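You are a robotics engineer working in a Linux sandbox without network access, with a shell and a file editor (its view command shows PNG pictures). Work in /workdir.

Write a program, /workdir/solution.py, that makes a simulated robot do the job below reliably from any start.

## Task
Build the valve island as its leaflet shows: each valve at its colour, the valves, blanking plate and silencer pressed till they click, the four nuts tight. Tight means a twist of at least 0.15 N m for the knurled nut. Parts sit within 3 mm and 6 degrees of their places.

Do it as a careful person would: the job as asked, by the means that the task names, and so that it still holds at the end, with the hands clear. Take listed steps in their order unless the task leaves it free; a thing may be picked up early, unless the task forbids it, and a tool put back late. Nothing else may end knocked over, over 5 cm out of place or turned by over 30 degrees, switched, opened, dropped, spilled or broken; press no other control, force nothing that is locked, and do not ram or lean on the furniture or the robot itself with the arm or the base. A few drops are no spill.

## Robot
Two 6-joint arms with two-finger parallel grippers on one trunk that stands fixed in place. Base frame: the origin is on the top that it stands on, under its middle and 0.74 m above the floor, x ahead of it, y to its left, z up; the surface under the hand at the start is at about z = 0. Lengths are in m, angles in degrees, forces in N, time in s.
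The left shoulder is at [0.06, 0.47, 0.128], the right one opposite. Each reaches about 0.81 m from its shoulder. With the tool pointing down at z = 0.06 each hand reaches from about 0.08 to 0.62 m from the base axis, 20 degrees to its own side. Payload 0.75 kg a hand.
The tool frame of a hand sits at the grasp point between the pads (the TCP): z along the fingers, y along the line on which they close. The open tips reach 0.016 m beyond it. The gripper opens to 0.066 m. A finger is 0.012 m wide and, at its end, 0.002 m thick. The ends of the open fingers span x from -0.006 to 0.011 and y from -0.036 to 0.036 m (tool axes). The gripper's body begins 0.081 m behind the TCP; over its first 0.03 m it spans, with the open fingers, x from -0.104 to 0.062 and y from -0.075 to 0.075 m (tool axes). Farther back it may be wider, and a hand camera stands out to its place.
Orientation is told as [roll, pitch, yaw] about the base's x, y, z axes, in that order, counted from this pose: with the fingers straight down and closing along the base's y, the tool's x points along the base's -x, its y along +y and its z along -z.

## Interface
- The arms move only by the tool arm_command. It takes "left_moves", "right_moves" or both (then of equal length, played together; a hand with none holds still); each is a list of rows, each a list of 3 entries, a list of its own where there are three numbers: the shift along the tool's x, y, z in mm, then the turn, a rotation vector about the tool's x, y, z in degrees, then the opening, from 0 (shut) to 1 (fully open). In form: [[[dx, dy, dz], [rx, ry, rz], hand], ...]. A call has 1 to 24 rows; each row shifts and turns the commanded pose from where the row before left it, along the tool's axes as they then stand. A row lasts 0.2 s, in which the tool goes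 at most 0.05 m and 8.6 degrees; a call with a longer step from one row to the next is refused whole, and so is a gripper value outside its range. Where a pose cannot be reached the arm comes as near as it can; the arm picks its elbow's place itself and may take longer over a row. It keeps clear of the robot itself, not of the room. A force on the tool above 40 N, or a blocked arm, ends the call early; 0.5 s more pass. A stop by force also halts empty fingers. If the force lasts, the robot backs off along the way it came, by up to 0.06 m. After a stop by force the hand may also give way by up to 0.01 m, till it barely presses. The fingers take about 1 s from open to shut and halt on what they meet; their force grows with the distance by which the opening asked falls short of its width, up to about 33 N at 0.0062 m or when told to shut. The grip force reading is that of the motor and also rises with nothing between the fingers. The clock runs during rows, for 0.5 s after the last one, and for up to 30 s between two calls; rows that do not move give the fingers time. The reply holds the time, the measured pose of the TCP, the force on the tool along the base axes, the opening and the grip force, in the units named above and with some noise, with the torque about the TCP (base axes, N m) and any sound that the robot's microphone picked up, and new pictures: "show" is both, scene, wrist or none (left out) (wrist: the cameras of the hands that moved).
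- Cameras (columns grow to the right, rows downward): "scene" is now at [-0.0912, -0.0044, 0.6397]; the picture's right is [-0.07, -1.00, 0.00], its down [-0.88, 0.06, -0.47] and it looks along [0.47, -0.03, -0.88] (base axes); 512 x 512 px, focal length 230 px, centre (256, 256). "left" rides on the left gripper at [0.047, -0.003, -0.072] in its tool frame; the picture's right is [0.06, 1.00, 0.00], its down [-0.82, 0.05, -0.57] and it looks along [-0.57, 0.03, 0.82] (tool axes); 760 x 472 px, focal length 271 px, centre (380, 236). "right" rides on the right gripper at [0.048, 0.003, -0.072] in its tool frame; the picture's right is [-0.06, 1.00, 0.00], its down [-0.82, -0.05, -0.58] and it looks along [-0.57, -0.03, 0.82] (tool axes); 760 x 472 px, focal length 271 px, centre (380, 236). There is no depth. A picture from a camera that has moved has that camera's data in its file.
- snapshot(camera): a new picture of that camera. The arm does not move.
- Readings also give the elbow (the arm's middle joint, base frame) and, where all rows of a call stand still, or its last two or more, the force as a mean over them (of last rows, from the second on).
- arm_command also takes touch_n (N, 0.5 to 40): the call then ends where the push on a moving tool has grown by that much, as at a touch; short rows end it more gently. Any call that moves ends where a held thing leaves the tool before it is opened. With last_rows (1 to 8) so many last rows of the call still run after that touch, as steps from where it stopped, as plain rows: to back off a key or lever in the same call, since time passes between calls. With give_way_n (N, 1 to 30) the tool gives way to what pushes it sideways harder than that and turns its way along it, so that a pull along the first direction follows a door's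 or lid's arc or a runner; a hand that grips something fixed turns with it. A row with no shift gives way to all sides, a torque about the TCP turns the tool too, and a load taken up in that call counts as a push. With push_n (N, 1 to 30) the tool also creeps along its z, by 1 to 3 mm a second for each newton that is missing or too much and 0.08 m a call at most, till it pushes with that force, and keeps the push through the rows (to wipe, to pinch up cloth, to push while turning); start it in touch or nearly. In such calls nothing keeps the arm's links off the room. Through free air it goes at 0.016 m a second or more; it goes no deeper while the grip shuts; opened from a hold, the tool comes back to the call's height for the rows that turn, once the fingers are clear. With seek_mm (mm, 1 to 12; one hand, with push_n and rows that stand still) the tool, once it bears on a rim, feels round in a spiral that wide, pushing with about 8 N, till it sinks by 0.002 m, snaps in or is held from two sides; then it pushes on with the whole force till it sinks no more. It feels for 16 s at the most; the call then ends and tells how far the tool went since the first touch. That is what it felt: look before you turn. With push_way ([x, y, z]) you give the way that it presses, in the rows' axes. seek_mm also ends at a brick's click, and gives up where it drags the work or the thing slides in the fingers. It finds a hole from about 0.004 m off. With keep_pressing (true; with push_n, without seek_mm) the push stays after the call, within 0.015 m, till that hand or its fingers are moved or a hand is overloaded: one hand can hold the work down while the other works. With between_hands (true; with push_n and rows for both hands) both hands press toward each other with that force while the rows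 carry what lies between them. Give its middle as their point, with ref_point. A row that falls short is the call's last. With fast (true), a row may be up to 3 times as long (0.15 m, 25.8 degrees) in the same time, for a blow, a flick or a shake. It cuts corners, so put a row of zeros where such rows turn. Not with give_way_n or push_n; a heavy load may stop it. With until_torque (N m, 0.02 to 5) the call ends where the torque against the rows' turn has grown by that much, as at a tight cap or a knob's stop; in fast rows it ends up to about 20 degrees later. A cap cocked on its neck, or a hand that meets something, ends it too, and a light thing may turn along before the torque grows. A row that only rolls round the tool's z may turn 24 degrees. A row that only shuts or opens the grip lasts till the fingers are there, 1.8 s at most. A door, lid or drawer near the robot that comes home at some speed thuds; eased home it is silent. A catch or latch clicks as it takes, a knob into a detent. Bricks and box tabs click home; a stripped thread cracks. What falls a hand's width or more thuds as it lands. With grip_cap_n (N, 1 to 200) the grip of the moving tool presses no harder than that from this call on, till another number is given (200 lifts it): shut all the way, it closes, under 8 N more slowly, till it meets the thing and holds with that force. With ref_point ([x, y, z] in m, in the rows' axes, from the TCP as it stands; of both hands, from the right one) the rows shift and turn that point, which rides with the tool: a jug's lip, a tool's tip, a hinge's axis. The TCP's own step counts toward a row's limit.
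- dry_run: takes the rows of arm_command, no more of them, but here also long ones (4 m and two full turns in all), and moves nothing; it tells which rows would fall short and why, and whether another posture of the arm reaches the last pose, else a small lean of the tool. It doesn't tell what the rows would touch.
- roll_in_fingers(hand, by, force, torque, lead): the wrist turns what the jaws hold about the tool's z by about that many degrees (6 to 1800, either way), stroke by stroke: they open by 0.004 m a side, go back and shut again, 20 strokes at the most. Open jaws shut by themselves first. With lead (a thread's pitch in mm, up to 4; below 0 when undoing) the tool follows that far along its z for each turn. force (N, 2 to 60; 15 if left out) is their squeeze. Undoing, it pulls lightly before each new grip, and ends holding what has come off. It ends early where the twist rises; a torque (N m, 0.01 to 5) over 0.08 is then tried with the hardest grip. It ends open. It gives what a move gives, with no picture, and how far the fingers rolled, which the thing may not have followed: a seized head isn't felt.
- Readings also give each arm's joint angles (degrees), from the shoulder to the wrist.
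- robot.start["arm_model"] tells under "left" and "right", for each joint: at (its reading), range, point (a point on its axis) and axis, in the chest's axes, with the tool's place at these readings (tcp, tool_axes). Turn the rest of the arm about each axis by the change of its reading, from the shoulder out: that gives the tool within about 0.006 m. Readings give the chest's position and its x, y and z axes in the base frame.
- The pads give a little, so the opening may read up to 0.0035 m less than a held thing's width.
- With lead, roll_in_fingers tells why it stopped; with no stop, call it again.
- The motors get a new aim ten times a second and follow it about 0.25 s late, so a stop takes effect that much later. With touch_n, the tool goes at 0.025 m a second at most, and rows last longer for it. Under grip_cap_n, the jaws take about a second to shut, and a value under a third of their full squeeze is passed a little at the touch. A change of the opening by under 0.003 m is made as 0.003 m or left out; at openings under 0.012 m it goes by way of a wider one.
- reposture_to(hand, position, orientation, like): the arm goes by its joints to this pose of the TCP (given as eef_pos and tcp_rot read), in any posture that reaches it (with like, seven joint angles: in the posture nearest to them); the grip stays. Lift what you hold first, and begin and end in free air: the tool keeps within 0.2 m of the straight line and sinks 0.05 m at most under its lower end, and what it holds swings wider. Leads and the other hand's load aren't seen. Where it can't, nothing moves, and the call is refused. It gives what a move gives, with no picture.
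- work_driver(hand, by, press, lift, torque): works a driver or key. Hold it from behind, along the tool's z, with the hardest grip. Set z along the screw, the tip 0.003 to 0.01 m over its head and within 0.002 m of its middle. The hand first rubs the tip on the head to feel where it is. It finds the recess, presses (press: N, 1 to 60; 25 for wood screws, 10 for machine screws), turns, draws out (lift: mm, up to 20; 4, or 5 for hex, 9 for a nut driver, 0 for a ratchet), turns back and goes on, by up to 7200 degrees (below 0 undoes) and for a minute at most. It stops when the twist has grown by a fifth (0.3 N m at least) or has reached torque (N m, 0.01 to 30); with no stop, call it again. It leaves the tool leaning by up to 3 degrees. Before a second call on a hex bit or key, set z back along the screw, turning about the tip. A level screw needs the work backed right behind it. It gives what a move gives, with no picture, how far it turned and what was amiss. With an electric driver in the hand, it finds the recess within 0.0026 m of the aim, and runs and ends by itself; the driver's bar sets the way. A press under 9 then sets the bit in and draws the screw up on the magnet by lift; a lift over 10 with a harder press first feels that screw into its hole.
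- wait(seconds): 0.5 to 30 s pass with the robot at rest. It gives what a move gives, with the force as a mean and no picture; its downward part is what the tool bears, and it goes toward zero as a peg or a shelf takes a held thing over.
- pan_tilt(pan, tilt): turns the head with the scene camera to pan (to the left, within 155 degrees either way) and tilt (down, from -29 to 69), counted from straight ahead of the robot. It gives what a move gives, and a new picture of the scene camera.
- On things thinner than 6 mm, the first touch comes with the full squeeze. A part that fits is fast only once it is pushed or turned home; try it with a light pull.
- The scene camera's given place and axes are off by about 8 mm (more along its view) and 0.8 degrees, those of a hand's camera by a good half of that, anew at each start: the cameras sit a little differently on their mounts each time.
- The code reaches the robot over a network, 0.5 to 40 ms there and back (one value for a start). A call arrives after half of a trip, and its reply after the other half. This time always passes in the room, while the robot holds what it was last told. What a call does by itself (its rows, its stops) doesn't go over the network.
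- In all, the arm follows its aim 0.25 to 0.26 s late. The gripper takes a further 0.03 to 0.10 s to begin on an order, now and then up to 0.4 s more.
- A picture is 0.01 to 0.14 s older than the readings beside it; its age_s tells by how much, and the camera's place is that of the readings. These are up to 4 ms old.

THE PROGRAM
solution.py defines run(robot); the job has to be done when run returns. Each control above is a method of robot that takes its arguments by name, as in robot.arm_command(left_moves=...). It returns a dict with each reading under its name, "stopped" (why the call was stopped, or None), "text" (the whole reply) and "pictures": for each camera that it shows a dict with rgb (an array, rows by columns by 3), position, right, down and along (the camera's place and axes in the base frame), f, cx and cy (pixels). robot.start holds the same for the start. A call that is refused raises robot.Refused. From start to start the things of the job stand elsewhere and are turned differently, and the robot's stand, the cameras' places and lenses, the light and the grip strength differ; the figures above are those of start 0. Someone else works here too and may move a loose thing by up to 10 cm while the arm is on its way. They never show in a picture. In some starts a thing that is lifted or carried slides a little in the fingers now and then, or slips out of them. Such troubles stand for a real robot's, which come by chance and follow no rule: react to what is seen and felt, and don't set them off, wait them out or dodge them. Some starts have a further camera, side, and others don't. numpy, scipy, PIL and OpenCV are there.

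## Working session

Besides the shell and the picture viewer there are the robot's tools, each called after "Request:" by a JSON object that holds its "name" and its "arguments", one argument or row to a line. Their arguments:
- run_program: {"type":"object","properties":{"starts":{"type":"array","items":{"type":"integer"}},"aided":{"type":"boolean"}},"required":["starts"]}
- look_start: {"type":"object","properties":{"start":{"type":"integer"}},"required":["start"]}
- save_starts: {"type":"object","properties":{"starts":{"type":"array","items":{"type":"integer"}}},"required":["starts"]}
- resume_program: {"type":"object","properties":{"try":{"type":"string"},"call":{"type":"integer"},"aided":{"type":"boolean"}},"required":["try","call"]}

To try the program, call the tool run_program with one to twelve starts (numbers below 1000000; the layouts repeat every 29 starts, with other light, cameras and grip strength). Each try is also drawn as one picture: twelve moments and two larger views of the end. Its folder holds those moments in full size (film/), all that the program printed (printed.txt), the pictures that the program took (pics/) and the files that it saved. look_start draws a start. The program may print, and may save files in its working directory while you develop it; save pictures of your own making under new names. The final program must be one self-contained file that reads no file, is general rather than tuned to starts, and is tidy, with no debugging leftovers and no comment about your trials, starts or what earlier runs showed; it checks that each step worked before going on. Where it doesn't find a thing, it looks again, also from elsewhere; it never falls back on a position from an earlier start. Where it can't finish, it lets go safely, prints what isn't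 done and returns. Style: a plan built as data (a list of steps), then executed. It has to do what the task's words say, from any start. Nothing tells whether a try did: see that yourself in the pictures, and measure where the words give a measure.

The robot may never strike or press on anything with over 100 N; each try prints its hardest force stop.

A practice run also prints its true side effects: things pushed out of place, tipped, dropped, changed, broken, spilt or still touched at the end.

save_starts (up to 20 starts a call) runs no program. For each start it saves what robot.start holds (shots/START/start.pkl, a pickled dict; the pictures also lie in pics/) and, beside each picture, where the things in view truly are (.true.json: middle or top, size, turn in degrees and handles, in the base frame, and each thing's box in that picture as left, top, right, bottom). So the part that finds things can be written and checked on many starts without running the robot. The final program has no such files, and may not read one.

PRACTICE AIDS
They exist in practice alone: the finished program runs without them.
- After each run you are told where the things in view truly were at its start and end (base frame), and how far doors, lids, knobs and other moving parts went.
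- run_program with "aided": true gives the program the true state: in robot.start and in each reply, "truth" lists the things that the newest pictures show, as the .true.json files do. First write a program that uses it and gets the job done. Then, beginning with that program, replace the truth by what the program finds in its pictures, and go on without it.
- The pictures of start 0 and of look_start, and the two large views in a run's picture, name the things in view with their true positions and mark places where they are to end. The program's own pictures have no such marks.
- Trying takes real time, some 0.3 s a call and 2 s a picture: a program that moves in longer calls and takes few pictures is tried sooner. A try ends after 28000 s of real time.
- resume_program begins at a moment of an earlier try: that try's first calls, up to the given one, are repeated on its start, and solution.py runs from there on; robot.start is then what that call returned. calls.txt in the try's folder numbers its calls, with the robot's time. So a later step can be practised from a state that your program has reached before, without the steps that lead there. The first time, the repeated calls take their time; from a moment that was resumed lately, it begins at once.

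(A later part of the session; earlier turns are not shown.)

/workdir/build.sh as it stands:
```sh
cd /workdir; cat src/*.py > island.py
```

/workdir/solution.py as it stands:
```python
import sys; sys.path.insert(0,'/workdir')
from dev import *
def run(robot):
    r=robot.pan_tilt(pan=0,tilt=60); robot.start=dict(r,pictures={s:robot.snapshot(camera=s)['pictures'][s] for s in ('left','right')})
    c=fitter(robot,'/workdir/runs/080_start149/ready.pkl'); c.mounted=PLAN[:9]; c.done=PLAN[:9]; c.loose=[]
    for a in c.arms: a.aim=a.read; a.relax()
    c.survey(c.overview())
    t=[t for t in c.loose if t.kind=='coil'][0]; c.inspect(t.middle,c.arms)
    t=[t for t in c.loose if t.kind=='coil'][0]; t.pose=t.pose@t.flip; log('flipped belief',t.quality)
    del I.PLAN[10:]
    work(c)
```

Request:
{"name": "resume_program", "arguments": {
  "try": "079_start149",
  "call": 473
}}

```text
start 149: the program ran to its end; ended at 906 s after 47 calls; force stops 0; side effects: none; picture: runs/083_start149/film.png
truly, at the start (base frame, m): valve manifold middle [0.317, -0.107, 0.025], turned 97.0 degrees; solenoid coil middle [0.422, -0.141, 0.014], turned -167.0 degrees; solenoid coil middle [0.438, -0.484, 0.014], turned 53.0 degrees; solenoid coil middle [0.191, -0.337, 0.014], turned -52.0 degrees; solenoid coil middle [0.25, -0.444, 0.014], turned -111.0 degrees; red valve middle [0.273, 0.262, 0.015], turned 26.0 degrees; knurled nut middle [0.245, 0.122, 0.007], turned 143.0 degrees; green valve middle [0.124, 0.081, 0.015], turned -44.0 degrees; knurled nut middle [0.235, 0.177, 0.007], turned 92.0 degrees; yellow valve middle [0.199, 0.366, 0.015], turned -54.0 degrees; knurled nut middle [0.374, 0.208, 0.007], turned 71.0 degrees; blue valve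 middle [0.158, 0.221, 0.015], turned -177.0 degrees; knurled nut middle [0.484, 0.379, 0.007], turned -106.0 degrees; silencer middle [0.435, -0.342, 0.009], turned -16.0 degrees; blanking plate middle [0.28, -0.336, 0.01], turned -11.0 degrees; valve island leaflet middle [0.622, -0.079, 0.133], turned -80.0 degrees
truly, at the end (base frame, m): valve manifold middle [0.317, -0.107, 0.025], turned 97.0 degrees; solenoid coil middle [0.308, -0.214, 0.08], turned 97.0 degrees; solenoid coil middle [0.295, -0.119, 0.08], turned 97.0 degrees; solenoid coil middle [0.289, -0.071, 0.08], turned 97.0 degrees; solenoid coil middle [0.301, -0.167, 0.08], turned 99.0 degrees; red valve middle [0.327, -0.212, 0.07], turned 97.0 degrees; knurled nut middle [0.245, 0.122, 0.007], turned 143.0 degrees; green valve middle [0.321, -0.164, 0.07], turned 97.0 degrees; knurled nut middle [0.235, 0.177, 0.007], turned 92.0 degrees; yellow valve middle [0.315, -0.116, 0.07], turned 97.0 degrees; knurled nut middle [0.374, 0.208, 0.007], turned 71.0 degrees; blue valve middle [0.309, -0.069, 0.07], turned 98.0 degrees; knurled nut middle [0.484, 0.379, 0.007], turned -106.0 degrees; silencer middle [0.289, 0.027, 0.063], turned -173.0 degrees; blanking plate middle [0.303, -0.021, 0.044], turned 97.0 degrees; silencer holder middle [0.38, -0.405, 0.009], turned -90.0 degrees
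left: []
```

```bash
cd /workdir && cut -c1-170 runs/083_start149/out.txt | grep -v "miss\|sank" | head -60; sh build.sh && python strip.py solution.py; wc -l solution.py; grep -nE "log\(|hook\(|# dev|truth" solution.py; awk 'length>120' solution.py | wc -l; python -c "import solution"; cp solution.py final_084.py; cp -r src src_084
```

```text
#view 0 scene
#view 1 right
   mark coil [ 199. -333.   14.] [-0. -0.  1.] 0.42
   mark coil [ 199. -333.   14.] [-0. -0.  1.] 0.42
   mark coil [ 199. -333.   14.] [-0. -0.  1.] 0.42
   mark coil [ 191. -332.   14.] [-0.  0.  1.] 0.01
   mark coil [ 190. -341.   14.] [0. 0. 1.] 0.01
   mark coil [ 198. -342.   14.] [ 0. -0.  1.] -0.01
   mark coil [ 199. -333.   14.] [ 0. -0. -1.] nan
   identify [ 201. -333.    0.] coil [ 199. -333.   14.] [1.   7.79] 0.85
flipped belief 0.8518518518518519
STEP blue coil
move coil [ 199. -333.   14.] right 67.5 40 lean 45 [ 188. -286.   14.]
#view 2 right
   mark coil [ 198. -333.   14.] [-0.  0. -1.] nan
   mark coil [ 198. -333.   14.] [0. 0. 1.] 0.61
   mark coil [ 198. -333.   14.] [0. 0. 1.] 0.61
   mark coil [ 199. -333.   13.] [-0.  0. -1.] nan
   mark coil [ 190. -332.   14.] [ 0. -0.  1.] -0.0
   mark coil [ 189. -340.   13.] [-0. -0.  1.] -0.0
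   mark coil [ 198. -341.   14.] [-0.  0.  1.] -0.0
   mark coil [ 199. -333.   14.] [-0.  0. -1.] nan
   identify [ 198. -333.    0.] coil [ 198. -333.   14.] [1.  7.7] 0.76
   identify [ 166. -418.    0.] coil [ 156. -423.   14.] [0.   7.46] 0.18
move coil [ 198. -333.   14.] right 0.7 28 lean 0 None
#view 3 right
   mark coil [ 199. -333.   14.] [0. 0. 1.] 0.52
#view 4 right
   mark coil [ 199. -333.   14.] [0. 0. 1.] 0.73
   near 0.91 [ 0.    0.3  -0.08  0.07  0.14 -0.01]
#view 5 right
   gripped 0.9 128 [ 0.51  0.14 -0.23 -0.   -0.01 -0.51]
#view 6 right
   held 0.84 118 [ 0.01  0.12 -0.06 -0.81  0.04 -0.03]
   island 0.67 434 [-0.34 -0.21 -0.02  0.01 -0.07 -0.04]
   rel [ 1.97  0.19 59.27 -0.7   0.03 -0.42]
#view 7 right
   held 0.88 123 [-0.02 -0.07  0.03 -0.14  0.05 -0.04]
   island 0.67 407 [-0.29 -0.11  0.02  0.02 -0.02 -0.06]
   rel [-0.31  0.39 46.33 -0.09  0.17 -0.05]
   entry [-0.22 -0.53 44.07 -0.29 -0.03  0.03]
      lowered [ -0.2    1.07 -44.56]
   down coil [0.43 0.09 0.1  0.18 0.1  0.02]
#view 8 right
   island 0.62 427 [-0.05  0.07 -0.21  0.03 -0.03  0.01]
   present 0.92 1.58 -0.2
MARK blue_coil 898.3
#view 9 scene
2231 lines; 0 over 120
2230 solution.py
454:        return np.stack([np.log(total), 2.5 * (colour[..., 0] - colour[..., 1]) / total,
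721:    light = np.log(np.maximum(view.colours(view.pixels(apply(face, spokes)), 0.5).sum(2), 0) + 30).T
1338:            return sure, math.log(max(gain.sum(), 1)) + thing.quality - 0.2 * thing.lies_oddly
0
```

Request:
{"name": "run_program", "arguments": {
  "starts": [155,156,157,158,159,160,161,162],
  "aided": false
}}

```text
start 155: the program ran to its end; ended at 1773 s after 1094 calls; force stops 0; side effects: none; picture: runs/084_start155/film.png
truly, at the start (base frame, m): valve manifold middle [0.305, -0.044, 0.025], turned -87.0 degrees; solenoid coil middle [0.404, -0.146, 0.014], turned 128.0 degrees; solenoid coil middle [0.194, -0.001, 0.014], turned 55.0 degrees; solenoid coil middle [0.166, -0.067, 0.014], turned -33.0 degrees; solenoid coil middle [0.455, -0.415, 0.014], turned -87.0 degrees; red valve middle [0.151, 0.301, 0.015], turned 142.0 degrees; knurled nut middle [0.319, 0.163, 0.007], turned -93.0 degrees; green valve middle [0.193, 0.184, 0.015], turned -130.0 degrees; knurled nut middle [0.353, 0.226, 0.007], turned -69.0 degrees; yellow valve middle [0.256, 0.479, 0.015], turned 137.0 degrees; knurled nut middle [0.433, 0.344, 0.007], turned 97.0 degrees; blue valve middle [0.284, 0.271, 0.015], turned 44.0 degrees; knurled nut middle [0.498, 0.423, 0.007], turned -57.0 degrees; silencer middle [0.287, -0.46, 0.009], turned -170.0 degrees; blanking plate middle [0.423, -0.247, 0.01], turned -11.0 degrees; silencer holder middle [0.38, -0.355, 0.009], turned -90.0 degrees
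truly, at the end (base frame, m): valve manifold middle [0.305, -0.044, 0.025], turned -87.0 degrees; solenoid coil middle [0.33, -0.082, 0.08], turned -87.0 degrees; solenoid coil middle [0.328, -0.034, 0.08], turned -88.0 degrees; solenoid coil middle [0.322, 0.063, 0.08], turned -88.0 degrees; solenoid coil middle [0.325, 0.014, 0.08], turned -87.0 degrees; red valve middle [0.303, 0.061, 0.07], turned -87.0 degrees; knurled nut middle [0.321, -0.034, 0.101], turned 42.0 degrees; green valve middle [0.305, 0.014, 0.07], turned -87.0 degrees; knurled nut middle [0.323, -0.082, 0.101], turned 83.0 degrees; yellow valve middle [0.307, -0.034, 0.07], turned -87.0 degrees; knurled nut middle [0.319, 0.014, 0.101], turned 16.0 degrees; blue valve middle [0.309, -0.082, 0.07], turned -88.0 degrees; knurled nut middle [0.317, 0.062, 0.101], turned -155.0 degrees; silencer middle [0.322, -0.18, 0.063], turned 127.0 degrees; blanking plate middle [0.311, -0.13, 0.044], turned -87.0 degrees; silencer holder middle [0.38, -0.355, 0.009], turned -90.0 degrees
green valve: the fingers don't hold the green valve as they should

start 156: the program ran to its end; ended at 1770 s after 1103 calls; force stops 0; side effects: none; picture: runs/084_start156/film.png
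truly, at the start (base frame, m): valve manifold middle [0.228, -0.113, 0.025], turned 89.0 degrees; solenoid coil middle [0.393, -0.204, 0.014], turned -62.0 degrees; solenoid coil middle [0.406, -0.288, 0.014], turned 70.0 degrees; solenoid coil middle [0.248, -0.317, 0.014], turned -179.0 degrees; solenoid coil middle [0.494, -0.475, 0.014], turned 95.0 degrees; red valve middle [0.131, 0.244, 0.015], turned -138.0 degrees; knurled nut middle [0.448, 0.004, 0.007], turned 161.0 degrees; green valve middle [0.257, 0.133, 0.015], turned 115.0 degrees; knurled nut middle [0.336, 0.199, 0.007], turned 63.0 degrees; yellow valve middle [0.223, 0.354, 0.015], turned 80.0 degrees; knurled nut middle [0.363, 0.295, 0.007], turned -1.0 degrees; blue valve middle [0.37, 0.11, 0.036], turned -104.0 degrees; knurled nut middle [0.285, 0.437, 0.007], turned 136.0 degrees; silencer middle [0.348, -0.289, 0.009], turned 108.0 degrees; blanking plate middle [0.455, -0.39, 0.01], turned -55.0 degrees; valve island leaflet middle [0.585, -0.047, 0.133], turned -90.0 degrees
truly, at the end (base frame, m): valve manifold middle [0.228, -0.112, 0.025], turned 89.0 degrees; solenoid coil middle [0.205, -0.218, 0.08], turned 89.0 degrees; solenoid coil middle [0.205, -0.122, 0.08], turned 89.0 degrees; solenoid coil middle [0.206, -0.073, 0.08], turned 90.0 degrees; solenoid coil middle [0.204, -0.17, 0.08], turned 89.0 degrees; red valve middle [0.224, -0.218, 0.07], turned 90.0 degrees; knurled nut middle [0.21, -0.218, 0.101], turned -95.0 degrees; green valve middle [0.225, -0.17, 0.07], turned 89.0 degrees; knurled nut middle [0.211, -0.17, 0.101], turned 167.0 degrees; yellow valve middle [0.225, -0.122, 0.07], turned 89.0 degrees; knurled nut middle [0.212, -0.074, 0.101], turned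 -45.0 degrees; blue valve middle [0.226, -0.074, 0.07], turned 89.0 degrees; knurled nut middle [0.211, -0.122, 0.101], turned 136.0 degrees; silencer middle [0.219, 0.024, 0.063], turned -125.0 degrees; blanking plate middle [0.226, -0.026, 0.044], turned 89.0 degrees; silencer holder middle [0.38, -0.405, 0.009], turned -90.0 degrees
green coil: the right arm was stopped in row 4 (right hand): the held thing left the tool; the commanded pose is now the measured one

start 157: the program ran to its end; ended at 2091 s after 1271 calls; force stops 0; side effects: none; picture: runs/084_start157/film.png
truly, at the start (base frame, m): valve manifold middle [0.309, -0.112, 0.025], turned -88.0 degrees; solenoid coil middle [0.398, -0.043, 0.014], turned 10.0 degrees; solenoid coil middle [0.171, -0.249, 0.014], turned -81.0 degrees; solenoid coil middle [0.185, -0.024, 0.014], turned -44.0 degrees; solenoid coil middle [0.411, -0.255, 0.014], turned -106.0 degrees; red valve middle [0.321, 0.299, 0.036], turned -65.0 degrees; knurled nut middle [0.401, 0.108, 0.007], turned -98.0 degrees; green valve middle [0.167, 0.091, 0.015], turned -61.0 degrees; knurled nut middle [0.466, 0.064, 0.007], turned -122.0 degrees; yellow valve middle [0.19, 0.273, 0.015], turned 70.0 degrees; knurled nut middle [0.478, 0.283, 0.007], turned 97.0 degrees; blue valve middle [0.33, 0.22, 0.036], turned -55.0 degrees; knurled nut middle [0.383, 0.411, 0.007], turned 110.0 degrees; silencer middle [0.323, -0.388, 0.009], turned -65.0 degrees; blanking plate middle [0.516, -0.418, 0.01], turned -117.0 degrees; valve island leaflet middle [0.629, -0.148, 0.133], turned -86.0 degrees
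truly, at the end (base frame, m): valve manifold middle [0.309, -0.112, 0.025], turned -88.0 degrees; solenoid coil middle [0.333, -0.149, 0.08], turned -86.0 degrees; solenoid coil middle [0.332, -0.101, 0.08], turned -85.0 degrees; solenoid coil middle [0.33, -0.054, 0.08], turned -88.0 degrees; solenoid coil middle [0.329, -0.006, 0.08], turned -88.0 degrees; red valve middle [0.308, -0.006, 0.07], turned -88.0 degrees; knurled nut middle [0.326, -0.102, 0.101], turned 155.0 degrees; green valve middle [0.31, -0.054, 0.07], turned -88.0 degrees; knurled nut middle [0.324, -0.054, 0.101], turned -122.0 degrees; yellow valve middle [0.312, -0.102, 0.07], turned -89.0 degrees; knurled nut middle [0.322, -0.006, 0.101], turned -44.0 degrees; blue valve middle [0.314, -0.15, 0.07], turned -88.0 degrees; knurled nut middle [0.328, -0.15, 0.101], turned 49.0 degrees; silencer middle [0.325, -0.248, 0.063], turned -1.0 degrees; blanking plate middle [0.315, -0.198, 0.044], turned -88.0 degrees; silencer holder middle [0.38, -0.405, 0.009], turned -90.0 degrees
silencer: no hand can get at the silencer

start 158: the program ran to its end; ended at 1781 s after 1135 calls; force stops 0; side effects: none; picture: runs/084_start158/film.png
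truly, at the start (base frame, m): valve manifold middle [0.341, -0.094, 0.025], turned -89.0 degrees; solenoid coil middle [0.478, -0.203, 0.014], turned 64.0 degrees; solenoid coil middle [0.32, -0.586, 0.014], turned -166.0 degrees; solenoid coil middle [0.188, -0.253, 0.014], turned 148.0 degrees; solenoid coil middle [0.399, -0.291, 0.014], turned 87.0 degrees; red valve middle [0.114, 0.225, 0.015], turned -78.0 degrees; knurled nut middle [0.464, -0.032, 0.007], turned -132.0 degrees; green valve middle [0.228, 0.04, 0.015], turned -103.0 degrees; knurled nut middle [0.354, 0.252, 0.007], turned -74.0 degrees; yellow valve middle [0.275, 0.341, 0.015], turned 119.0 degrees; knurled nut middle [0.333, 0.141, 0.007], turned 104.0 degrees; blue valve middle [0.269, 0.145, 0.036], turned -103.0 degrees; knurled nut middle [0.511, 0.309, 0.007], turned -137.0 degrees; silencer middle [0.466, -0.479, 0.009], turned 57.0 degrees; blanking plate middle [0.501, -0.401, 0.01], turned 71.0 degrees; valve island leaflet middle [0.636, -0.131, 0.133], turned -84.0 degrees
truly, at the end (base frame, m): valve manifold middle [0.341, -0.094, 0.025], turned -89.0 degrees; solenoid coil middle [0.364, -0.084, 0.08], turned -89.0 degrees; solenoid coil middle [0.363, 0.012, 0.08], turned -88.0 degrees; solenoid coil middle [0.363, -0.036, 0.08], turned -89.0 degrees; solenoid coil middle [0.365, -0.133, 0.08], turned -90.0 degrees; red valve middle [0.342, 0.011, 0.07], turned -89.0 degrees; knurled nut middle [0.358, -0.084, 0.101], turned 121.0 degrees; green valve middle [0.343, -0.037, 0.07], turned -89.0 degrees; knurled nut middle [0.356, 0.012, 0.101], turned -154.0 degrees; yellow valve middle [0.344, -0.085, 0.07], turned -89.0 degrees; knurled nut middle [0.358, -0.132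, 0.101], turned -30.0 degrees; blue valve middle [0.344, -0.133, 0.07], turned -89.0 degrees; knurled nut middle [0.357, -0.036, 0.101], turned 159.0 degrees; silencer middle [0.354, -0.23, 0.063], turned 141.0 degrees; blanking plate middle [0.345, -0.181, 0.044], turned -89.0 degrees; silencer holder middle [0.38, -0.405, 0.009], turned -90.0 degrees

start 159: the program ran to its end; ended at 1798 s after 1176 calls; force stops 0; side effects: none; picture: runs/084_start159/film.png
truly, at the start (base frame, m): valve manifold middle [0.22, -0.122, 0.025], turned -54.0 degrees; solenoid coil middle [0.461, -0.336, 0.014], turned 31.0 degrees; solenoid coil middle [0.253, -0.33, 0.014], turned 166.0 degrees; solenoid coil middle [0.215, -0.543, 0.014], turned -158.0 degrees; solenoid coil middle [0.413, -0.547, 0.014], turned -82.0 degrees; red valve middle [0.338, 0.298, 0.015], turned -48.0 degrees; knurled nut middle [0.317, 0.106, 0.007], turned 98.0 degrees; green valve middle [0.421, 0.069, 0.015], turned 166.0 degrees; knurled nut middle [0.554, 0.125, 0.007], turned 82.0 degrees; yellow valve middle [0.32, 0.423, 0.015], turned 162.0 degrees; knurled nut middle [0.556, 0.239, 0.007], turned -149.0 degrees; blue valve middle [0.241, 0.165, 0.015], turned 169.0 degrees; knurled nut middle [0.524, 0.37, 0.007], turned 51.0 degrees; silencer middle [0.338, -0.327, 0.009], turned -43.0 degrees; blanking plate middle [0.408, -0.246, 0.01], turned 38.0 degrees; valve island leaflet middle [0.622, -0.185, 0.133], turned -84.0 degrees
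truly, at the end (base frame, m): valve manifold middle [0.22, -0.121, 0.025], turned -54.0 degrees; solenoid coil middle [0.176, -0.022, 0.08], turned -55.0 degrees; solenoid coil middle [0.204, -0.062, 0.08], turned -55.0 degrees; solenoid coil middle [0.261, -0.139, 0.08], turned -54.0 degrees; solenoid coil middle [0.233, -0.1, 0.08], turned -54.0 degrees; red valve middle [0.16, -0.034, 0.07], turned -54.0 degrees; knurled nut middle [0.228, -0.104, 0.101], turned -144.0 degrees; green valve middle [0.188, -0.073, 0.07], turned -54.0 degrees; knurled nut middle [0.256, -0.142, 0.101], turned 24.0 degrees; yellow valve middle [0.217, -0.112, 0.07], turned -54.0 degrees; knurled nut middle [0.171, -0.026, 0.101], turned 163.0 degrees; blue valve middle [0.245, -0.151, 0.07], turned -54.0 degrees; knurled nut middle [0.2, -0.065, 0.101], turned -52.0 degrees; silencer middle [0.309, -0.225, 0.063], turned 176.0 degrees; blanking plate middle [0.273, -0.189, 0.044], turned -54.0 degrees; silencer holder middle [0.38, -0.405, 0.009], turned -90.0 degrees
blanking plate: the right arm was stopped in row 4 (right hand): the held thing left the tool; the commanded pose is now the measured one

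start 160: the program ran to its end; ended at 1706 s after 1096 calls; force stops 0; side effects: none; picture: runs/084_start160/film.png
truly, at the start (base frame, m): valve manifold middle [0.248, 0.095, 0.025], turned 177.0 degrees; solenoid coil middle [0.341, -0.015, 0.014], turned -124.0 degrees; solenoid coil middle [0.283, -0.143, 0.014], turned 29.0 degrees; solenoid coil middle [0.436, -0.106, 0.014], turned -85.0 degrees; solenoid coil middle [0.268, -0.026, 0.014], turned 50.0 degrees; red valve middle [0.213, 0.405, 0.015], turned -162.0 degrees; knurled nut middle [0.324, 0.215, 0.007], turned 62.0 degrees; green valve middle [0.126, 0.216, 0.015], turned -51.0 degrees; knurled nut middle [0.427, 0.215, 0.007], turned 168.0 degrees; yellow valve middle [0.295, 0.53, 0.015], turned -58.0 degrees; knurled nut middle [0.397, 0.33, 0.007], turned -95.0 degrees; blue valve middle [0.236, 0.261, 0.015], turned -141.0 degrees; knurled nut middle [0.4, 0.484, 0.007], turned 30.0 degrees; silencer middle [0.403, -0.404, 0.009], turned 123.0 degrees; blanking plate middle [0.278, -0.259, 0.01], turned 171.0 degrees; silencer holder middle [0.38, -0.305, 0.009], turned -90.0 degrees
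truly, at the end (base frame, m): valve manifold middle [0.248, 0.095, 0.025], turned 177.0 degrees; solenoid coil middle [0.304, 0.069, 0.08], turned 176.0 degrees; solenoid coil middle [0.255, 0.072, 0.08], turned 177.0 degrees; solenoid coil middle [0.208, 0.075, 0.08], turned 175.0 degrees; solenoid coil middle [0.352, 0.067, 0.08], turned 178.0 degrees; red valve middle [0.353, 0.087, 0.07], turned 177.0 degrees; knurled nut middle [0.208, 0.08, 0.101], turned -106.0 degrees; green valve middle [0.305, 0.09, 0.07], turned 177.0 degrees; knurled nut middle [0.352, 0.073, 0.101], turned -4.0 degrees; yellow valve middle [0.257, 0.092, 0.07], turned 177.0 degrees; knurled nut middle [0.304, 0.076, 0.101], turned 98.0 degrees; blue valve middle [0.209, 0.094, 0.07], turned 177.0 degrees; knurled nut middle [0.256, 0.078, 0.101], turned -149.0 degrees; silencer middle [0.111, 0.091, 0.063], turned -72.0 degrees; blanking plate middle [0.161, 0.096, 0.044], turned 177.0 degrees; silencer holder middle [0.38, -0.305, 0.009], turned -90.0 degrees

start 161: the program ran to its end; ended at 1681 s after 1041 calls; force stops 0; side effects: none; picture: runs/084_start161/film.png
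truly, at the start (base frame, m): valve manifold middle [0.145, -0.09, 0.025], turned -90.0 degrees; solenoid coil middle [0.218, -0.515, 0.014], turned 77.0 degrees; solenoid coil middle [0.204, -0.306, 0.014], turned 169.0 degrees; solenoid coil middle [0.282, -0.097, 0.014], turned -117.0 degrees; solenoid coil middle [0.334, -0.181, 0.014], turned 137.0 degrees; red valve middle [0.094, 0.253, 0.015], turned -33.0 degrees; knurled nut middle [0.296, 0.054, 0.007], turned 102.0 degrees; green valve middle [0.335, -0.016, 0.015], turned -56.0 degrees; knurled nut middle [0.233, 0.202, 0.007], turned -3.0 degrees; yellow valve middle [0.227, 0.387, 0.015], turned -176.0 degrees; knurled nut middle [0.401, 0.196, 0.007], turned -178.0 degrees; blue valve middle [0.119, 0.154, 0.015], turned 122.0 degrees; knurled nut middle [0.391, 0.32, 0.007], turned 35.0 degrees; silencer middle [0.439, -0.43, 0.009], turned 147.0 degrees; blanking plate middle [0.326, -0.33, 0.01], turned -175.0 degrees; valve island leaflet middle [0.567, -0.056, 0.133], turned -97.0 degrees
truly, at the end (base frame, m): valve manifold middle [0.145, -0.089, 0.025], turned -90.0 degrees; solenoid coil middle [0.168, -0.128, 0.08], turned -91.0 degrees; solenoid coil middle [0.168, -0.032, 0.08], turned -91.0 degrees; solenoid coil middle [0.169, 0.016, 0.08], turned -91.0 degrees; solenoid coil middle [0.168, -0.08, 0.08], turned -91.0 degrees; red valve middle [0.148, 0.016, 0.07], turned -91.0 degrees; knurled nut middle [0.162, -0.08, 0.101], turned -10.0 degrees; green valve middle [0.148, -0.032, 0.07], turned -91.0 degrees; knurled nut middle [0.162, -0.032, 0.101], turned -77.0 degrees; yellow valve middle [0.148, -0.08, 0.07], turned -91.0 degrees; knurled nut middle [0.162, -0.128,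 0.101], turned -129.0 degrees; blue valve middle [0.148, -0.128, 0.07], turned -90.0 degrees; knurled nut middle [0.162, 0.016, 0.101], turned -51.0 degrees; silencer middle [0.155, -0.226, 0.063], turned 4.0 degrees; blanking plate middle [0.147, -0.176, 0.044], turned -90.0 degrees; silencer holder middle [0.33, -0.405, 0.009], turned -90.0 degrees

start 162: the program ran to its end; ended at 1801 s after 1105 calls; force stops 0; side effects: none; picture: runs/084_start162/film.png
truly, at the start (base frame, m): valve manifold middle [0.289, 0.018, 0.025], turned -87.0 degrees; solenoid coil middle [0.177, 0.014, 0.014], turned -25.0 degrees; solenoid coil middle [0.273, -0.214, 0.014], turned -90.0 degrees; solenoid coil middle [0.133, -0.097, 0.014], turned -98.0 degrees; solenoid coil middle [0.1, -0.172, 0.014], turned -85.0 degrees; red valve middle [0.387, 0.288, 0.015], turned 23.0 degrees; knurled nut middle [0.33, 0.22, 0.007], turned 172.0 degrees; green valve middle [0.137, 0.174, 0.015], turned -6.0 degrees; knurled nut middle [0.261, 0.279, 0.007], turned -87.0 degrees; yellow valve middle [0.239, 0.461, 0.015], turned -58.0 degrees; knurled nut middle [0.309, 0.433, 0.007], turned 162.0 degrees; blue valve middle [0.032, 0.285, 0.015], turned -14.0 degrees; knurled nut middle [0.462, 0.371, 0.007], turned -53.0 degrees; silencer middle [0.371, -0.204, 0.009], turned 59.0 degrees; blanking plate middle [0.399, -0.088, 0.01], turned -110.0 degrees; silencer holder middle [0.33, -0.305, 0.009], turned -90.0 degrees
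truly, at the end (base frame, m): valve manifold middle [0.289, 0.018, 0.025], turned -87.0 degrees; solenoid coil middle [0.306, 0.125, 0.08], turned -87.0 degrees; solenoid coil middle [0.314, -0.019, 0.08], turned -87.0 degrees; solenoid coil middle [0.309, 0.077, 0.08], turned -86.0 degrees; solenoid coil middle [0.311, 0.029, 0.08], turned -87.0 degrees; red valve middle [0.286, 0.123, 0.07], turned -87.0 degrees; knurled nut middle [0.302, 0.076, 0.101], turned 81.0 degrees; green valve middle [0.288, 0.076, 0.07], turned -87.0 degrees; knurled nut middle [0.308, -0.019, 0.101], turned 169.0 degrees; yellow valve middle [0.291, 0.028, 0.07], turned -87.0 degrees; knurled nut middle [0.3, 0.124, 0.101], turned -97.0 degrees; blue valve middle [0.294, -0.02, 0.07], turned -87.0 degrees; knurled nut middle [0.305, 0.028, 0.101], turned -139.0 degrees; silencer middle [0.308, -0.118, 0.063], turned 142.0 degrees; blanking plate middle [0.297, -0.068, 0.044], turned -86.0 degrees; silencer holder middle [0.33, -0.305, 0.009], turned -90.0 degrees
yellow valve: the fingers don't hold the yellow valve as they should
red nut: the left arm was stopped in row 5 (left hand): the held thing left the tool; the commanded pose is now the measured one
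green nut: the fingers don't hold the nut as they should
```

Request:
{"name": "run_program", "arguments": {
  "starts": [163,164,165,166,167,168,169,170],
  "aided": false
}}

```text
start 163: the program ran to its end; ended at 1575 s after 1023 calls; force stops 0; side effects: none; picture: runs/085_start163/film.png
truly, at the start (base frame, m): valve manifold middle [0.244, 0.068, 0.025], turned 39.0 degrees; solenoid coil middle [0.127, -0.308, 0.014], turned -120.0 degrees; solenoid coil middle [0.465, -0.161, 0.014], turned -51.0 degrees; solenoid coil middle [0.497, -0.24, 0.014], turned -99.0 degrees; solenoid coil middle [0.253, -0.252, 0.014], turned 26.0 degrees; red valve middle [0.327, 0.367, 0.015], turned -151.0 degrees; knurled nut middle [0.433, 0.198, 0.007], turned -5.0 degrees; green valve middle [0.286, 0.254, 0.036], turned -94.0 degrees; knurled nut middle [0.387, 0.293, 0.007], turned -138.0 degrees; yellow valve middle [0.315, 0.499, 0.015], turned 162.0 degrees; knurled nut middle [0.543, 0.283, 0.007], turned -11.0 degrees; blue valve middle [0.181, 0.258, 0.036], turned -79.0 degrees; knurled nut middle [0.445, 0.381, 0.007], turned 33.0 degrees; silencer middle [0.532, -0.294, 0.009], turned -20.0 degrees; blanking plate middle [0.26, -0.142, 0.01], turned -73.0 degrees; valve island leaflet middle [0.624, 0.01, 0.133], turned -91.0 degrees
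truly, at the end (base frame, m): valve manifold middle [0.244, 0.068, 0.025], turned 39.0 degrees; solenoid coil middle [0.259, 0.11, 0.08], turned 38.0 degrees; solenoid coil middle [0.185, 0.049, 0.08], turned 39.0 degrees; solenoid coil middle [0.222, 0.08, 0.08], turned 38.0 degrees; solenoid coil middle [0.147, 0.02, 0.08], turned 38.0 degrees; red valve middle [0.16, 0.004, 0.07], turned 39.0 degrees; knurled nut middle [0.226, 0.075, 0.101], turned 50.0 degrees; green valve middle [0.197, 0.034, 0.07], turned 39.0 degrees; knurled nut middle [0.263, 0.106, 0.101], turned -84.0 degrees; yellow valve middle [0.234, 0.064, 0.07], turned 39.0 degrees; knurled nut middle [0.151, 0.015, 0.101], turned 36.0 degrees; blue valve middle [0.272, 0.095, 0.07], turned 39.0 degrees; knurled nut middle [0.188, 0.045, 0.101], turned 88.0 degrees; silencer middle [0.343, 0.163, 0.063], turned -91.0 degrees; blanking plate middle [0.309, 0.125, 0.044], turned 39.0 degrees; silencer holder middle [0.38, -0.305, 0.009], turned -90.0 degrees

start 164: the program ran to its end; ended at 1811 s after 1121 calls; force stops 0; side effects: none; picture: runs/085_start164/film.png
truly, at the start (base frame, m): valve manifold middle [0.322, -0.092, 0.025], turned -90.0 degrees; solenoid coil middle [0.146, -0.185, 0.014], turned 60.0 degrees; solenoid coil middle [0.35, -0.343, 0.014], turned 66.0 degrees; solenoid coil middle [0.196, -0.121, 0.014], turned 27.0 degrees; solenoid coil middle [0.226, -0.436, 0.014], turned 42.0 degrees; red valve middle [0.103, 0.14, 0.015], turned -64.0 degrees; knurled nut middle [0.449, 0.057, 0.007], turned 155.0 degrees; green valve middle [0.21, 0.106, 0.015], turned -68.0 degrees; knurled nut middle [0.303, 0.103, 0.007], turned 20.0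 degrees; yellow valve middle [0.196, 0.294, 0.015], turned 133.0 degrees; knurled nut middle [0.263, 0.317, 0.007], turned -67.0 degrees; blue valve middle [0.38, 0.131, 0.036], turned -69.0 degrees; knurled nut middle [0.368, 0.295, 0.007], turned 161.0 degrees; silencer middle [0.465, -0.386, 0.009], turned -76.0 degrees; blanking plate middle [0.43, -0.126, 0.01], turned 81.0 degrees; valve island leaflet middle [0.638, -0.119, 0.133], turned -87.0 degrees
truly, at the end (base frame, m): valve manifold middle [0.322, -0.092, 0.025], turned -90.0 degrees; solenoid coil middle [0.345, -0.082, 0.08], turned -90.0 degrees; solenoid coil middle [0.345, 0.014, 0.08], turned -89.0 degrees; solenoid coil middle [0.346, -0.034, 0.08], turned -90.0 degrees; solenoid coil middle [0.345, -0.13, 0.08], turned -91.0 degrees; red valve middle [0.325, 0.014, 0.07], turned -90.0 degrees; knurled nut middle [0.339, -0.082, 0.101], turned -117.0 degrees; green valve middle [0.325, -0.034, 0.07], turned -90.0 degrees; knurled nut middle [0.339, -0.034, 0.101], turned 167.0 degrees; yellow valve middle [0.325, -0.082, 0.07], turned -90.0 degrees; knurled nut middle [0.339, 0.014, 0.101], turned -149.0 degrees; blue valve middle [0.325, -0.13, 0.07], turned -90.0 degrees; knurled nut middle [0.339, -0.13, 0.101], turned 73.0 degrees; silencer middle [0.333, -0.228, 0.063], turned 0.0 degrees; blanking plate middle [0.325, -0.178, 0.044], turned -90.0 degrees; silencer holder middle [0.38, -0.405, 0.009], turned -90.0 degrees

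start 165: the program ran to its end; ended at 1913 s after 1112 calls; force stops 0; side effects: none; picture: runs/085_start165/film.png
truly, at the start (base frame, m): valve manifold middle [0.278, 0.11, 0.025], turned -12.0 degrees; solenoid coil middle [0.247, -0.04, 0.014], turned 160.0 degrees; solenoid coil middle [0.095, -0.008, 0.014], turned 69.0 degrees; solenoid coil middle [0.52, -0.405, 0.014], turned 137.0 degrees; solenoid coil middle [0.344, -0.176, 0.014], turned -28.0 degrees; red valve middle [0.325, 0.402, 0.015], turned 151.0 degrees; knurled nut middle [0.379, 0.23, 0.007], turned -83.0 degrees; green valve middle [0.3, 0.236, 0.036], turned -112.0 degrees; knurled nut middle [0.44, 0.312, 0.007], turned 59.0 degrees; yellow valve middle [0.204, 0.556, 0.015], turned 159.0 degrees; knurled nut middle [0.547, 0.342, 0.007], turned -164.0 degrees; blue valve middle [0.209, 0.334, 0.036], turned -89.0 degrees; knurled nut middle [0.325, 0.527, 0.007], turned 0.0 degrees; silencer middle [0.306, -0.358, 0.009], turned -128.0 degrees; blanking plate middle [0.522, -0.285, 0.01], turned -70.0 degrees; silencer holder middle [0.38, -0.305, 0.009], turned -90.0 degrees
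truly, at the end (base frame, m): valve manifold middle [0.278, 0.11, 0.025], turned -12.0 degrees; solenoid coil middle [0.18, 0.155, 0.08], turned -12.0 degrees; solenoid coil middle [0.226, 0.145, 0.08], turned -12.0 degrees; solenoid coil middle [0.273, 0.135, 0.08], turned -13.0 degrees; solenoid coil middle [0.32, 0.124, 0.08], turned -12.0 degrees; red valve middle [0.176, 0.135, 0.07], turned -12.0 degrees; knurled nut middle [0.226, 0.138, 0.101], turned -114.0 degrees; green valve middle [0.223, 0.125, 0.07], turned -12.0 degrees; knurled nut middle [0.32, 0.119, 0.101], turned 37.0 degrees; yellow valve middle [0.27, 0.115, 0.07], turned -11.0 degrees; knurled nut middle [0.272, 0.129, 0.101], turned -161.0 degrees; blue valve middle [0.317, 0.105, 0.07], turned -12.0 degrees; knurled nut middle [0.179, 0.148, 0.101], turned 4.0 degrees; silencer middle [0.414, 0.093, 0.063], turned -100.0 degrees; blanking plate middle [0.364, 0.095, 0.044], turned -12.0 degrees; silencer holder middle [0.38, -0.305, 0.009], turned -90.0 degrees
green valve: the left arm was stopped in row 5 (left hand): the held thing left the tool; the commanded pose is now the measured one
yellow valve: the fingers don't hold the yellow valve as they should
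red coil: the fingers don't hold the coil as they should

start 166: the program ran to its end; ended at 1734 s after 1137 calls; force stops 0; side effects: none; picture: runs/085_start166/film.png
truly, at the start (base frame, m): valve manifold middle [0.384, -0.055, 0.025], turned -73.0 degrees; solenoid coil middle [0.269, -0.374, 0.014], turned -129.0 degrees; solenoid coil middle [0.232, -0.191, 0.014], turned 6.0 degrees; solenoid coil middle [0.278, -0.271, 0.014], turned -102.0 degrees; solenoid coil middle [0.212, -0.483, 0.014], turned -26.0 degrees; red valve middle [0.238, 0.223, 0.036], turned -86.0 degrees; knurled nut middle [0.385, 0.195, 0.007], turned -13.0 degrees; green valve middle [0.201, 0.001, 0.015], turned -100.0 degrees; knurled nut middle [0.276, 0.295, 0.007], turned -84.0 degrees; yellow valve middle [0.273, 0.423, 0.015], turned -50.0 degrees; knurled nut middle [0.327, 0.236, 0.007], turned 40.0 degrees; blue valve middle [0.143, 0.3, 0.015], turned -144.0 degrees; knurled nut middle [0.31, 0.346, 0.007], turned -120.0 degrees; silencer middle [0.343, -0.452, 0.009], turned 117.0 degrees; blanking plate middle [0.363, -0.28, 0.01], turned 127.0 degrees; valve island leaflet middle [0.621, -0.111, 0.133], turned -92.0 degrees
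truly, at the end (base frame, m): valve manifold middle [0.382, -0.049, 0.025], turned -72.0 degrees; solenoid coil middle [0.386, 0.013, 0.08], turned -71.0 degrees; solenoid coil middle [0.401, -0.033, 0.08], turned -73.0 degrees; solenoid coil middle [0.371, 0.058, 0.08], turned -72.0 degrees; solenoid coil middle [0.416, -0.078, 0.08], turned -72.0 degrees; red valve middle [0.351, 0.052, 0.07], turned -72.0 degrees; knurled nut middle [0.395, -0.035, 0.101], turned 124.0 degrees; green valve middle [0.366, 0.006, 0.07], turned -72.0 degrees; knurled nut middle [0.41, -0.08, 0.101], turned 149.0 degrees; yellow valve middle [0.381, -0.039, 0.07], turned -72.0 degrees; knurled nut middle [0.364, 0.056, 0.101], turned -25.0 degrees; blue valve middle [0.397, -0.085, 0.07], turned -72.0 degrees; knurled nut middle [0.38, 0.011, 0.101], turned 171.0 degrees; silencer middle [0.435, -0.175, 0.063], turned 159.0 degrees; blanking plate middle [0.412, -0.13, 0.044], turned -71.0 degrees; silencer holder middle [0.38, -0.355, 0.009], turned -90.0 degrees

start 167: the program ran to its end; ended at 1650 s after 1046 calls; force stops 0; side effects: none; picture: runs/085_start167/film.png
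truly, at the start (base frame, m): valve manifold middle [0.214, 0.016, 0.025], turned -90.0 degrees; solenoid coil middle [0.124, 0.002, 0.014], turned 109.0 degrees; solenoid coil middle [0.117, -0.216, 0.014], turned 145.0 degrees; solenoid coil middle [0.308, -0.112, 0.014], turned -57.0 degrees; solenoid coil middle [0.203, -0.28, 0.014], turned 5.0 degrees; red valve middle [0.227, 0.344, 0.015], turned -162.0 degrees; knurled nut middle [0.298, 0.184, 0.007], turned 165.0 degrees; green valve middle [0.1, 0.206, 0.015], turned 17.0 degrees; knurled nut middle [0.28, 0.255, 0.007], turned -115.0 degrees; yellow valve middle [0.304, 0.515, 0.015], turned 139.0 degrees; knurled nut middle [0.207, 0.236, 0.007], turned -3.0 degrees; blue valve middle [0.016, 0.302, 0.015], turned 90.0 degrees; knurled nut middle [0.386, 0.295, 0.007], turned -180.0 degrees; silencer middle [0.238, -0.421, 0.009], turned 148.0 degrees; blanking plate middle [0.285, -0.237, 0.01], turned -67.0 degrees; silencer holder middle [0.28, -0.305, 0.009], turned -90.0 degrees
truly, at the end (base frame, m): valve manifold middle [0.214, 0.016, 0.025], turned -90.0 degrees; solenoid coil middle [0.237, 0.121, 0.08], turned -91.0 degrees; solenoid coil middle [0.237, -0.022, 0.08], turned -90.0 degrees; solenoid coil middle [0.237, 0.025, 0.08], turned -91.0 degrees; solenoid coil middle [0.236, 0.073, 0.08], turned -90.0 degrees; red valve middle [0.217, 0.122, 0.07], turned -90.0 degrees; knurled nut middle [0.231, -0.022, 0.101], turned 56.0 degrees; green valve middle [0.217, 0.074, 0.07], turned -90.0 degrees; knurled nut middle [0.231, 0.026, 0.101], turned 171.0 degrees; yellow valve middle [0.217, 0.026, 0.07], turned -90.0 degrees; knurled nut middle [0.231, 0.074, 0.101], turned -96.0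 degrees; blue valve middle [0.217, -0.022, 0.07], turned -90.0 degrees; knurled nut middle [0.231, 0.122, 0.101], turned 104.0 degrees; silencer middle [0.225, -0.12, 0.063], turned 139.0 degrees; blanking plate middle [0.217, -0.07, 0.044], turned -90.0 degrees; silencer holder middle [0.28, -0.305, 0.009], turned -90.0 degrees

start 168: the program ran to its end; ended at 1592 s after 1012 calls; force stops 0; side effects: none; picture: runs/085_start168/film.png
truly, at the start (base frame, m): valve manifold middle [0.204, -0.091, 0.025], turned -103.0 degrees; solenoid coil middle [0.393, -0.16, 0.014], turned 45.0 degrees; solenoid coil middle [0.29, -0.352, 0.014], turned -27.0 degrees; solenoid coil middle [0.333, -0.277, 0.014], turned 70.0 degrees; solenoid coil middle [0.054, -0.176, 0.014], turned 89.0 degrees; red valve middle [0.294, 0.29, 0.036], turned -83.0 degrees; knurled nut middle [0.344, 0.137, 0.007], turned -50.0 degrees; green valve middle [0.338, 0.044, 0.036], turned -105.0 degrees; knurled nut middle [0.377, 0.194, 0.007], turned 81.0 degrees; yellow valve middle [0.087, 0.231, 0.015], turned 129.0 degrees; knurled nut middle [0.497, 0.267, 0.007], turned 114.0 degrees; blue valve middle [0.197, 0.258, 0.015], turned -166.0 degrees; knurled nut middle [0.296, 0.403, 0.007], turned 147.0 degrees; silencer middle [0.418, -0.486, 0.009], turned 167.0 degrees; blanking plate middle [0.462, -0.318, 0.01], turned -22.0 degrees; valve island leaflet middle [0.627, -0.026, 0.133], turned -87.0 degrees
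truly, at the end (base frame, m): valve manifold middle [0.204, -0.091, 0.025], turned -103.0 degrees; solenoid coil middle [0.24, -0.04, 0.08], turned -104.0 degrees; solenoid coil middle [0.252, 0.006, 0.08], turned -104.0 degrees; solenoid coil middle [0.218, -0.134, 0.08], turned -105.0 degrees; solenoid coil middle [0.229, -0.087, 0.08], turned -104.0 degrees; red valve middle [0.232, 0.011, 0.07], turned -104.0 degrees; knurled nut middle [0.223, -0.086, 0.101], turned -92.0 degrees; green valve middle [0.221, -0.036, 0.07], turned -104.0 degrees; knurled nut middle [0.234, -0.039, 0.101], turned 177.0 degrees; yellow valve middle [0.21, -0.083, 0.07], turned -103.0 degrees; knurled nut middle [0.245, 0.007, 0.101], turned 28.0 degrees; blue valve middle [0.198, -0.129, 0.07], turned -104.0 degrees; knurled nut middle [0.212, -0.133, 0.101], turned -30.0 degrees; silencer middle [0.184, -0.227, 0.063], turned -14.0 degrees; blanking plate middle [0.187, -0.176, 0.044], turned -103.0 degrees; silencer holder middle [0.38, -0.405, 0.009], turned -90.0 degrees

start 169: the program ran to its end; ended at 2305 s after 1216 calls; force stops 0; side effects: none; picture: runs/085_start169/film.png
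truly, at the start (base frame, m): valve manifold middle [0.22, 0.097, 0.025], turned -136.0 degrees; solenoid coil middle [0.447, -0.294, 0.014], turned -172.0 degrees; solenoid coil middle [0.317, -0.251, 0.014], turned -60.0 degrees; solenoid coil middle [0.354, -0.398, 0.014], turned -137.0 degrees; solenoid coil middle [0.242, -0.115, 0.014], turned -20.0 degrees; red valve middle [0.24, 0.478, 0.015], turned -66.0 degrees; knurled nut middle [0.334, 0.364, 0.007], turned 115.0 degrees; green valve middle [0.177, 0.279, 0.036], turned -81.0 degrees; knurled nut middle [0.404, 0.25, 0.007], turned 80.0 degrees; yellow valve middle [0.339, 0.449, 0.015], turned 47.0 degrees; knurled nut middle [0.44, 0.373, 0.007], turned -86.0 degrees; blue valve middle [0.203, 0.33, 0.036], turned -92.0 degrees; knurled nut middle [0.449, 0.479, 0.007], turned 173.0 degrees; silencer middle [0.377, -0.322, 0.009], turned -87.0 degrees; blanking plate middle [0.354, -0.166, 0.01], turned 53.0 degrees; silencer holder middle [0.38, -0.255, 0.009], turned -90.0 degrees
truly, at the end (base frame, m): valve manifold middle [0.22, 0.097, 0.025], turned -136.0 degrees; solenoid coil middle [0.243, 0.087, 0.08], turned -135.0 degrees; solenoid coil middle [0.277, 0.121, 0.08], turned -136.0 degrees; solenoid coil middle [0.208, 0.053, 0.08], turned -137.0 degrees; solenoid coil middle [0.311, 0.154, 0.08], turned -135.0 degrees; red valve middle [0.298, 0.169, 0.07], turned -136.0 degrees; knurled nut middle [0.238, 0.092, 0.101], turned 15.0 degrees; green valve middle [0.263, 0.135, 0.07], turned -136.0 degrees; knurled nut middle [0.204, 0.058, 0.101], turned -39.0 degrees; yellow valve middle [0.229, 0.102, 0.07], turned -136.0 degrees; knurled nut middle [0.307, 0.159, 0.101], turned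 156.0 degrees; blue valve middle [0.194, 0.068, 0.07], turned -136.0 degrees; knurled nut middle [0.273, 0.125, 0.101], turned 74.0 degrees; silencer middle [0.13, -0.006, 0.063], turned -45.0 degrees; blanking plate middle [0.16, 0.035, 0.044], turned -136.0 degrees; silencer holder middle [0.38, -0.255, 0.009], turned -90.0 degrees
yellow valve: no yellow valve is to be found
red nut: the manifold is no longer where it was

start 170: the program ran to its end; ended at 1694 s after 1054 calls; force stops 0; side effects: none; picture: runs/085_start170/film.png
truly, at the start (base frame, m): valve manifold middle [0.247, 0.003, 0.025], turned 170.0 degrees; solenoid coil middle [0.215, -0.333, 0.014], turned 97.0 degrees; solenoid coil middle [0.236, -0.165, 0.014], turned -6.0 degrees; solenoid coil middle [0.316, -0.31, 0.014], turned 45.0 degrees; solenoid coil middle [0.436, -0.535, 0.014], turned 155.0 degrees; red valve middle [0.201, 0.299, 0.036], turned -95.0 degrees; knurled nut middle [0.422, 0.163, 0.007], turned -171.0 degrees; green valve middle [0.283, 0.135, 0.015], turned -156.0 degrees; knurled nut middle [0.196, 0.102, 0.007], turned -86.0 degrees; yellow valve middle [0.248, 0.399, 0.015], turned 109.0 degrees; knurled nut middle [0.284, 0.291, 0.007], turned -106.0 degrees; blue valve middle [0.099, 0.245, 0.015], turned -152.0 degrees; knurled nut middle [0.399, 0.232, 0.007], turned 0.0 degrees; silencer middle [0.481, -0.446, 0.009], turned -8.0 degrees; blanking plate middle [0.398, -0.26, 0.01], turned 96.0 degrees; valve island leaflet middle [0.58, -0.028, 0.133], turned -82.0 degrees
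truly, at the end (base frame, m): valve manifold middle [0.247, 0.003, 0.025], turned 170.0 degrees; solenoid coil middle [0.253, -0.022, 0.08], turned 169.0 degrees; solenoid coil middle [0.3, -0.03, 0.08], turned 170.0 degrees; solenoid coil middle [0.346, -0.038, 0.08], turned 170.0 degrees; solenoid coil middle [0.206, -0.014, 0.08], turned 170.0 degrees; red valve middle [0.35, -0.018, 0.07], turned 170.0 degrees; knurled nut middle [0.3, -0.024, 0.101], turned -60.0 degrees; green valve middle [0.303, -0.01, 0.07], turned 170.0 degrees; knurled nut middle [0.206, -0.007, 0.101], turned 100.0 degrees; yellow valve middle [0.256, -0.002, 0.07], turned 171.0 degrees; knurled nut middle [0.253, -0.016, 0.101], turned 81.0 degrees; blue valve middle [0.208, 0.006, 0.07], turned 171.0 degrees; knurled nut middle [0.348, -0.032, 0.101], turned 37.0 degrees; silencer middle [0.11, 0.015, 0.063], turned -80.0 degrees; blanking plate middle [0.161, 0.015, 0.044], turned 170.0 degrees; silencer holder middle [0.33, -0.405, 0.009], turned -90.0 degrees
```

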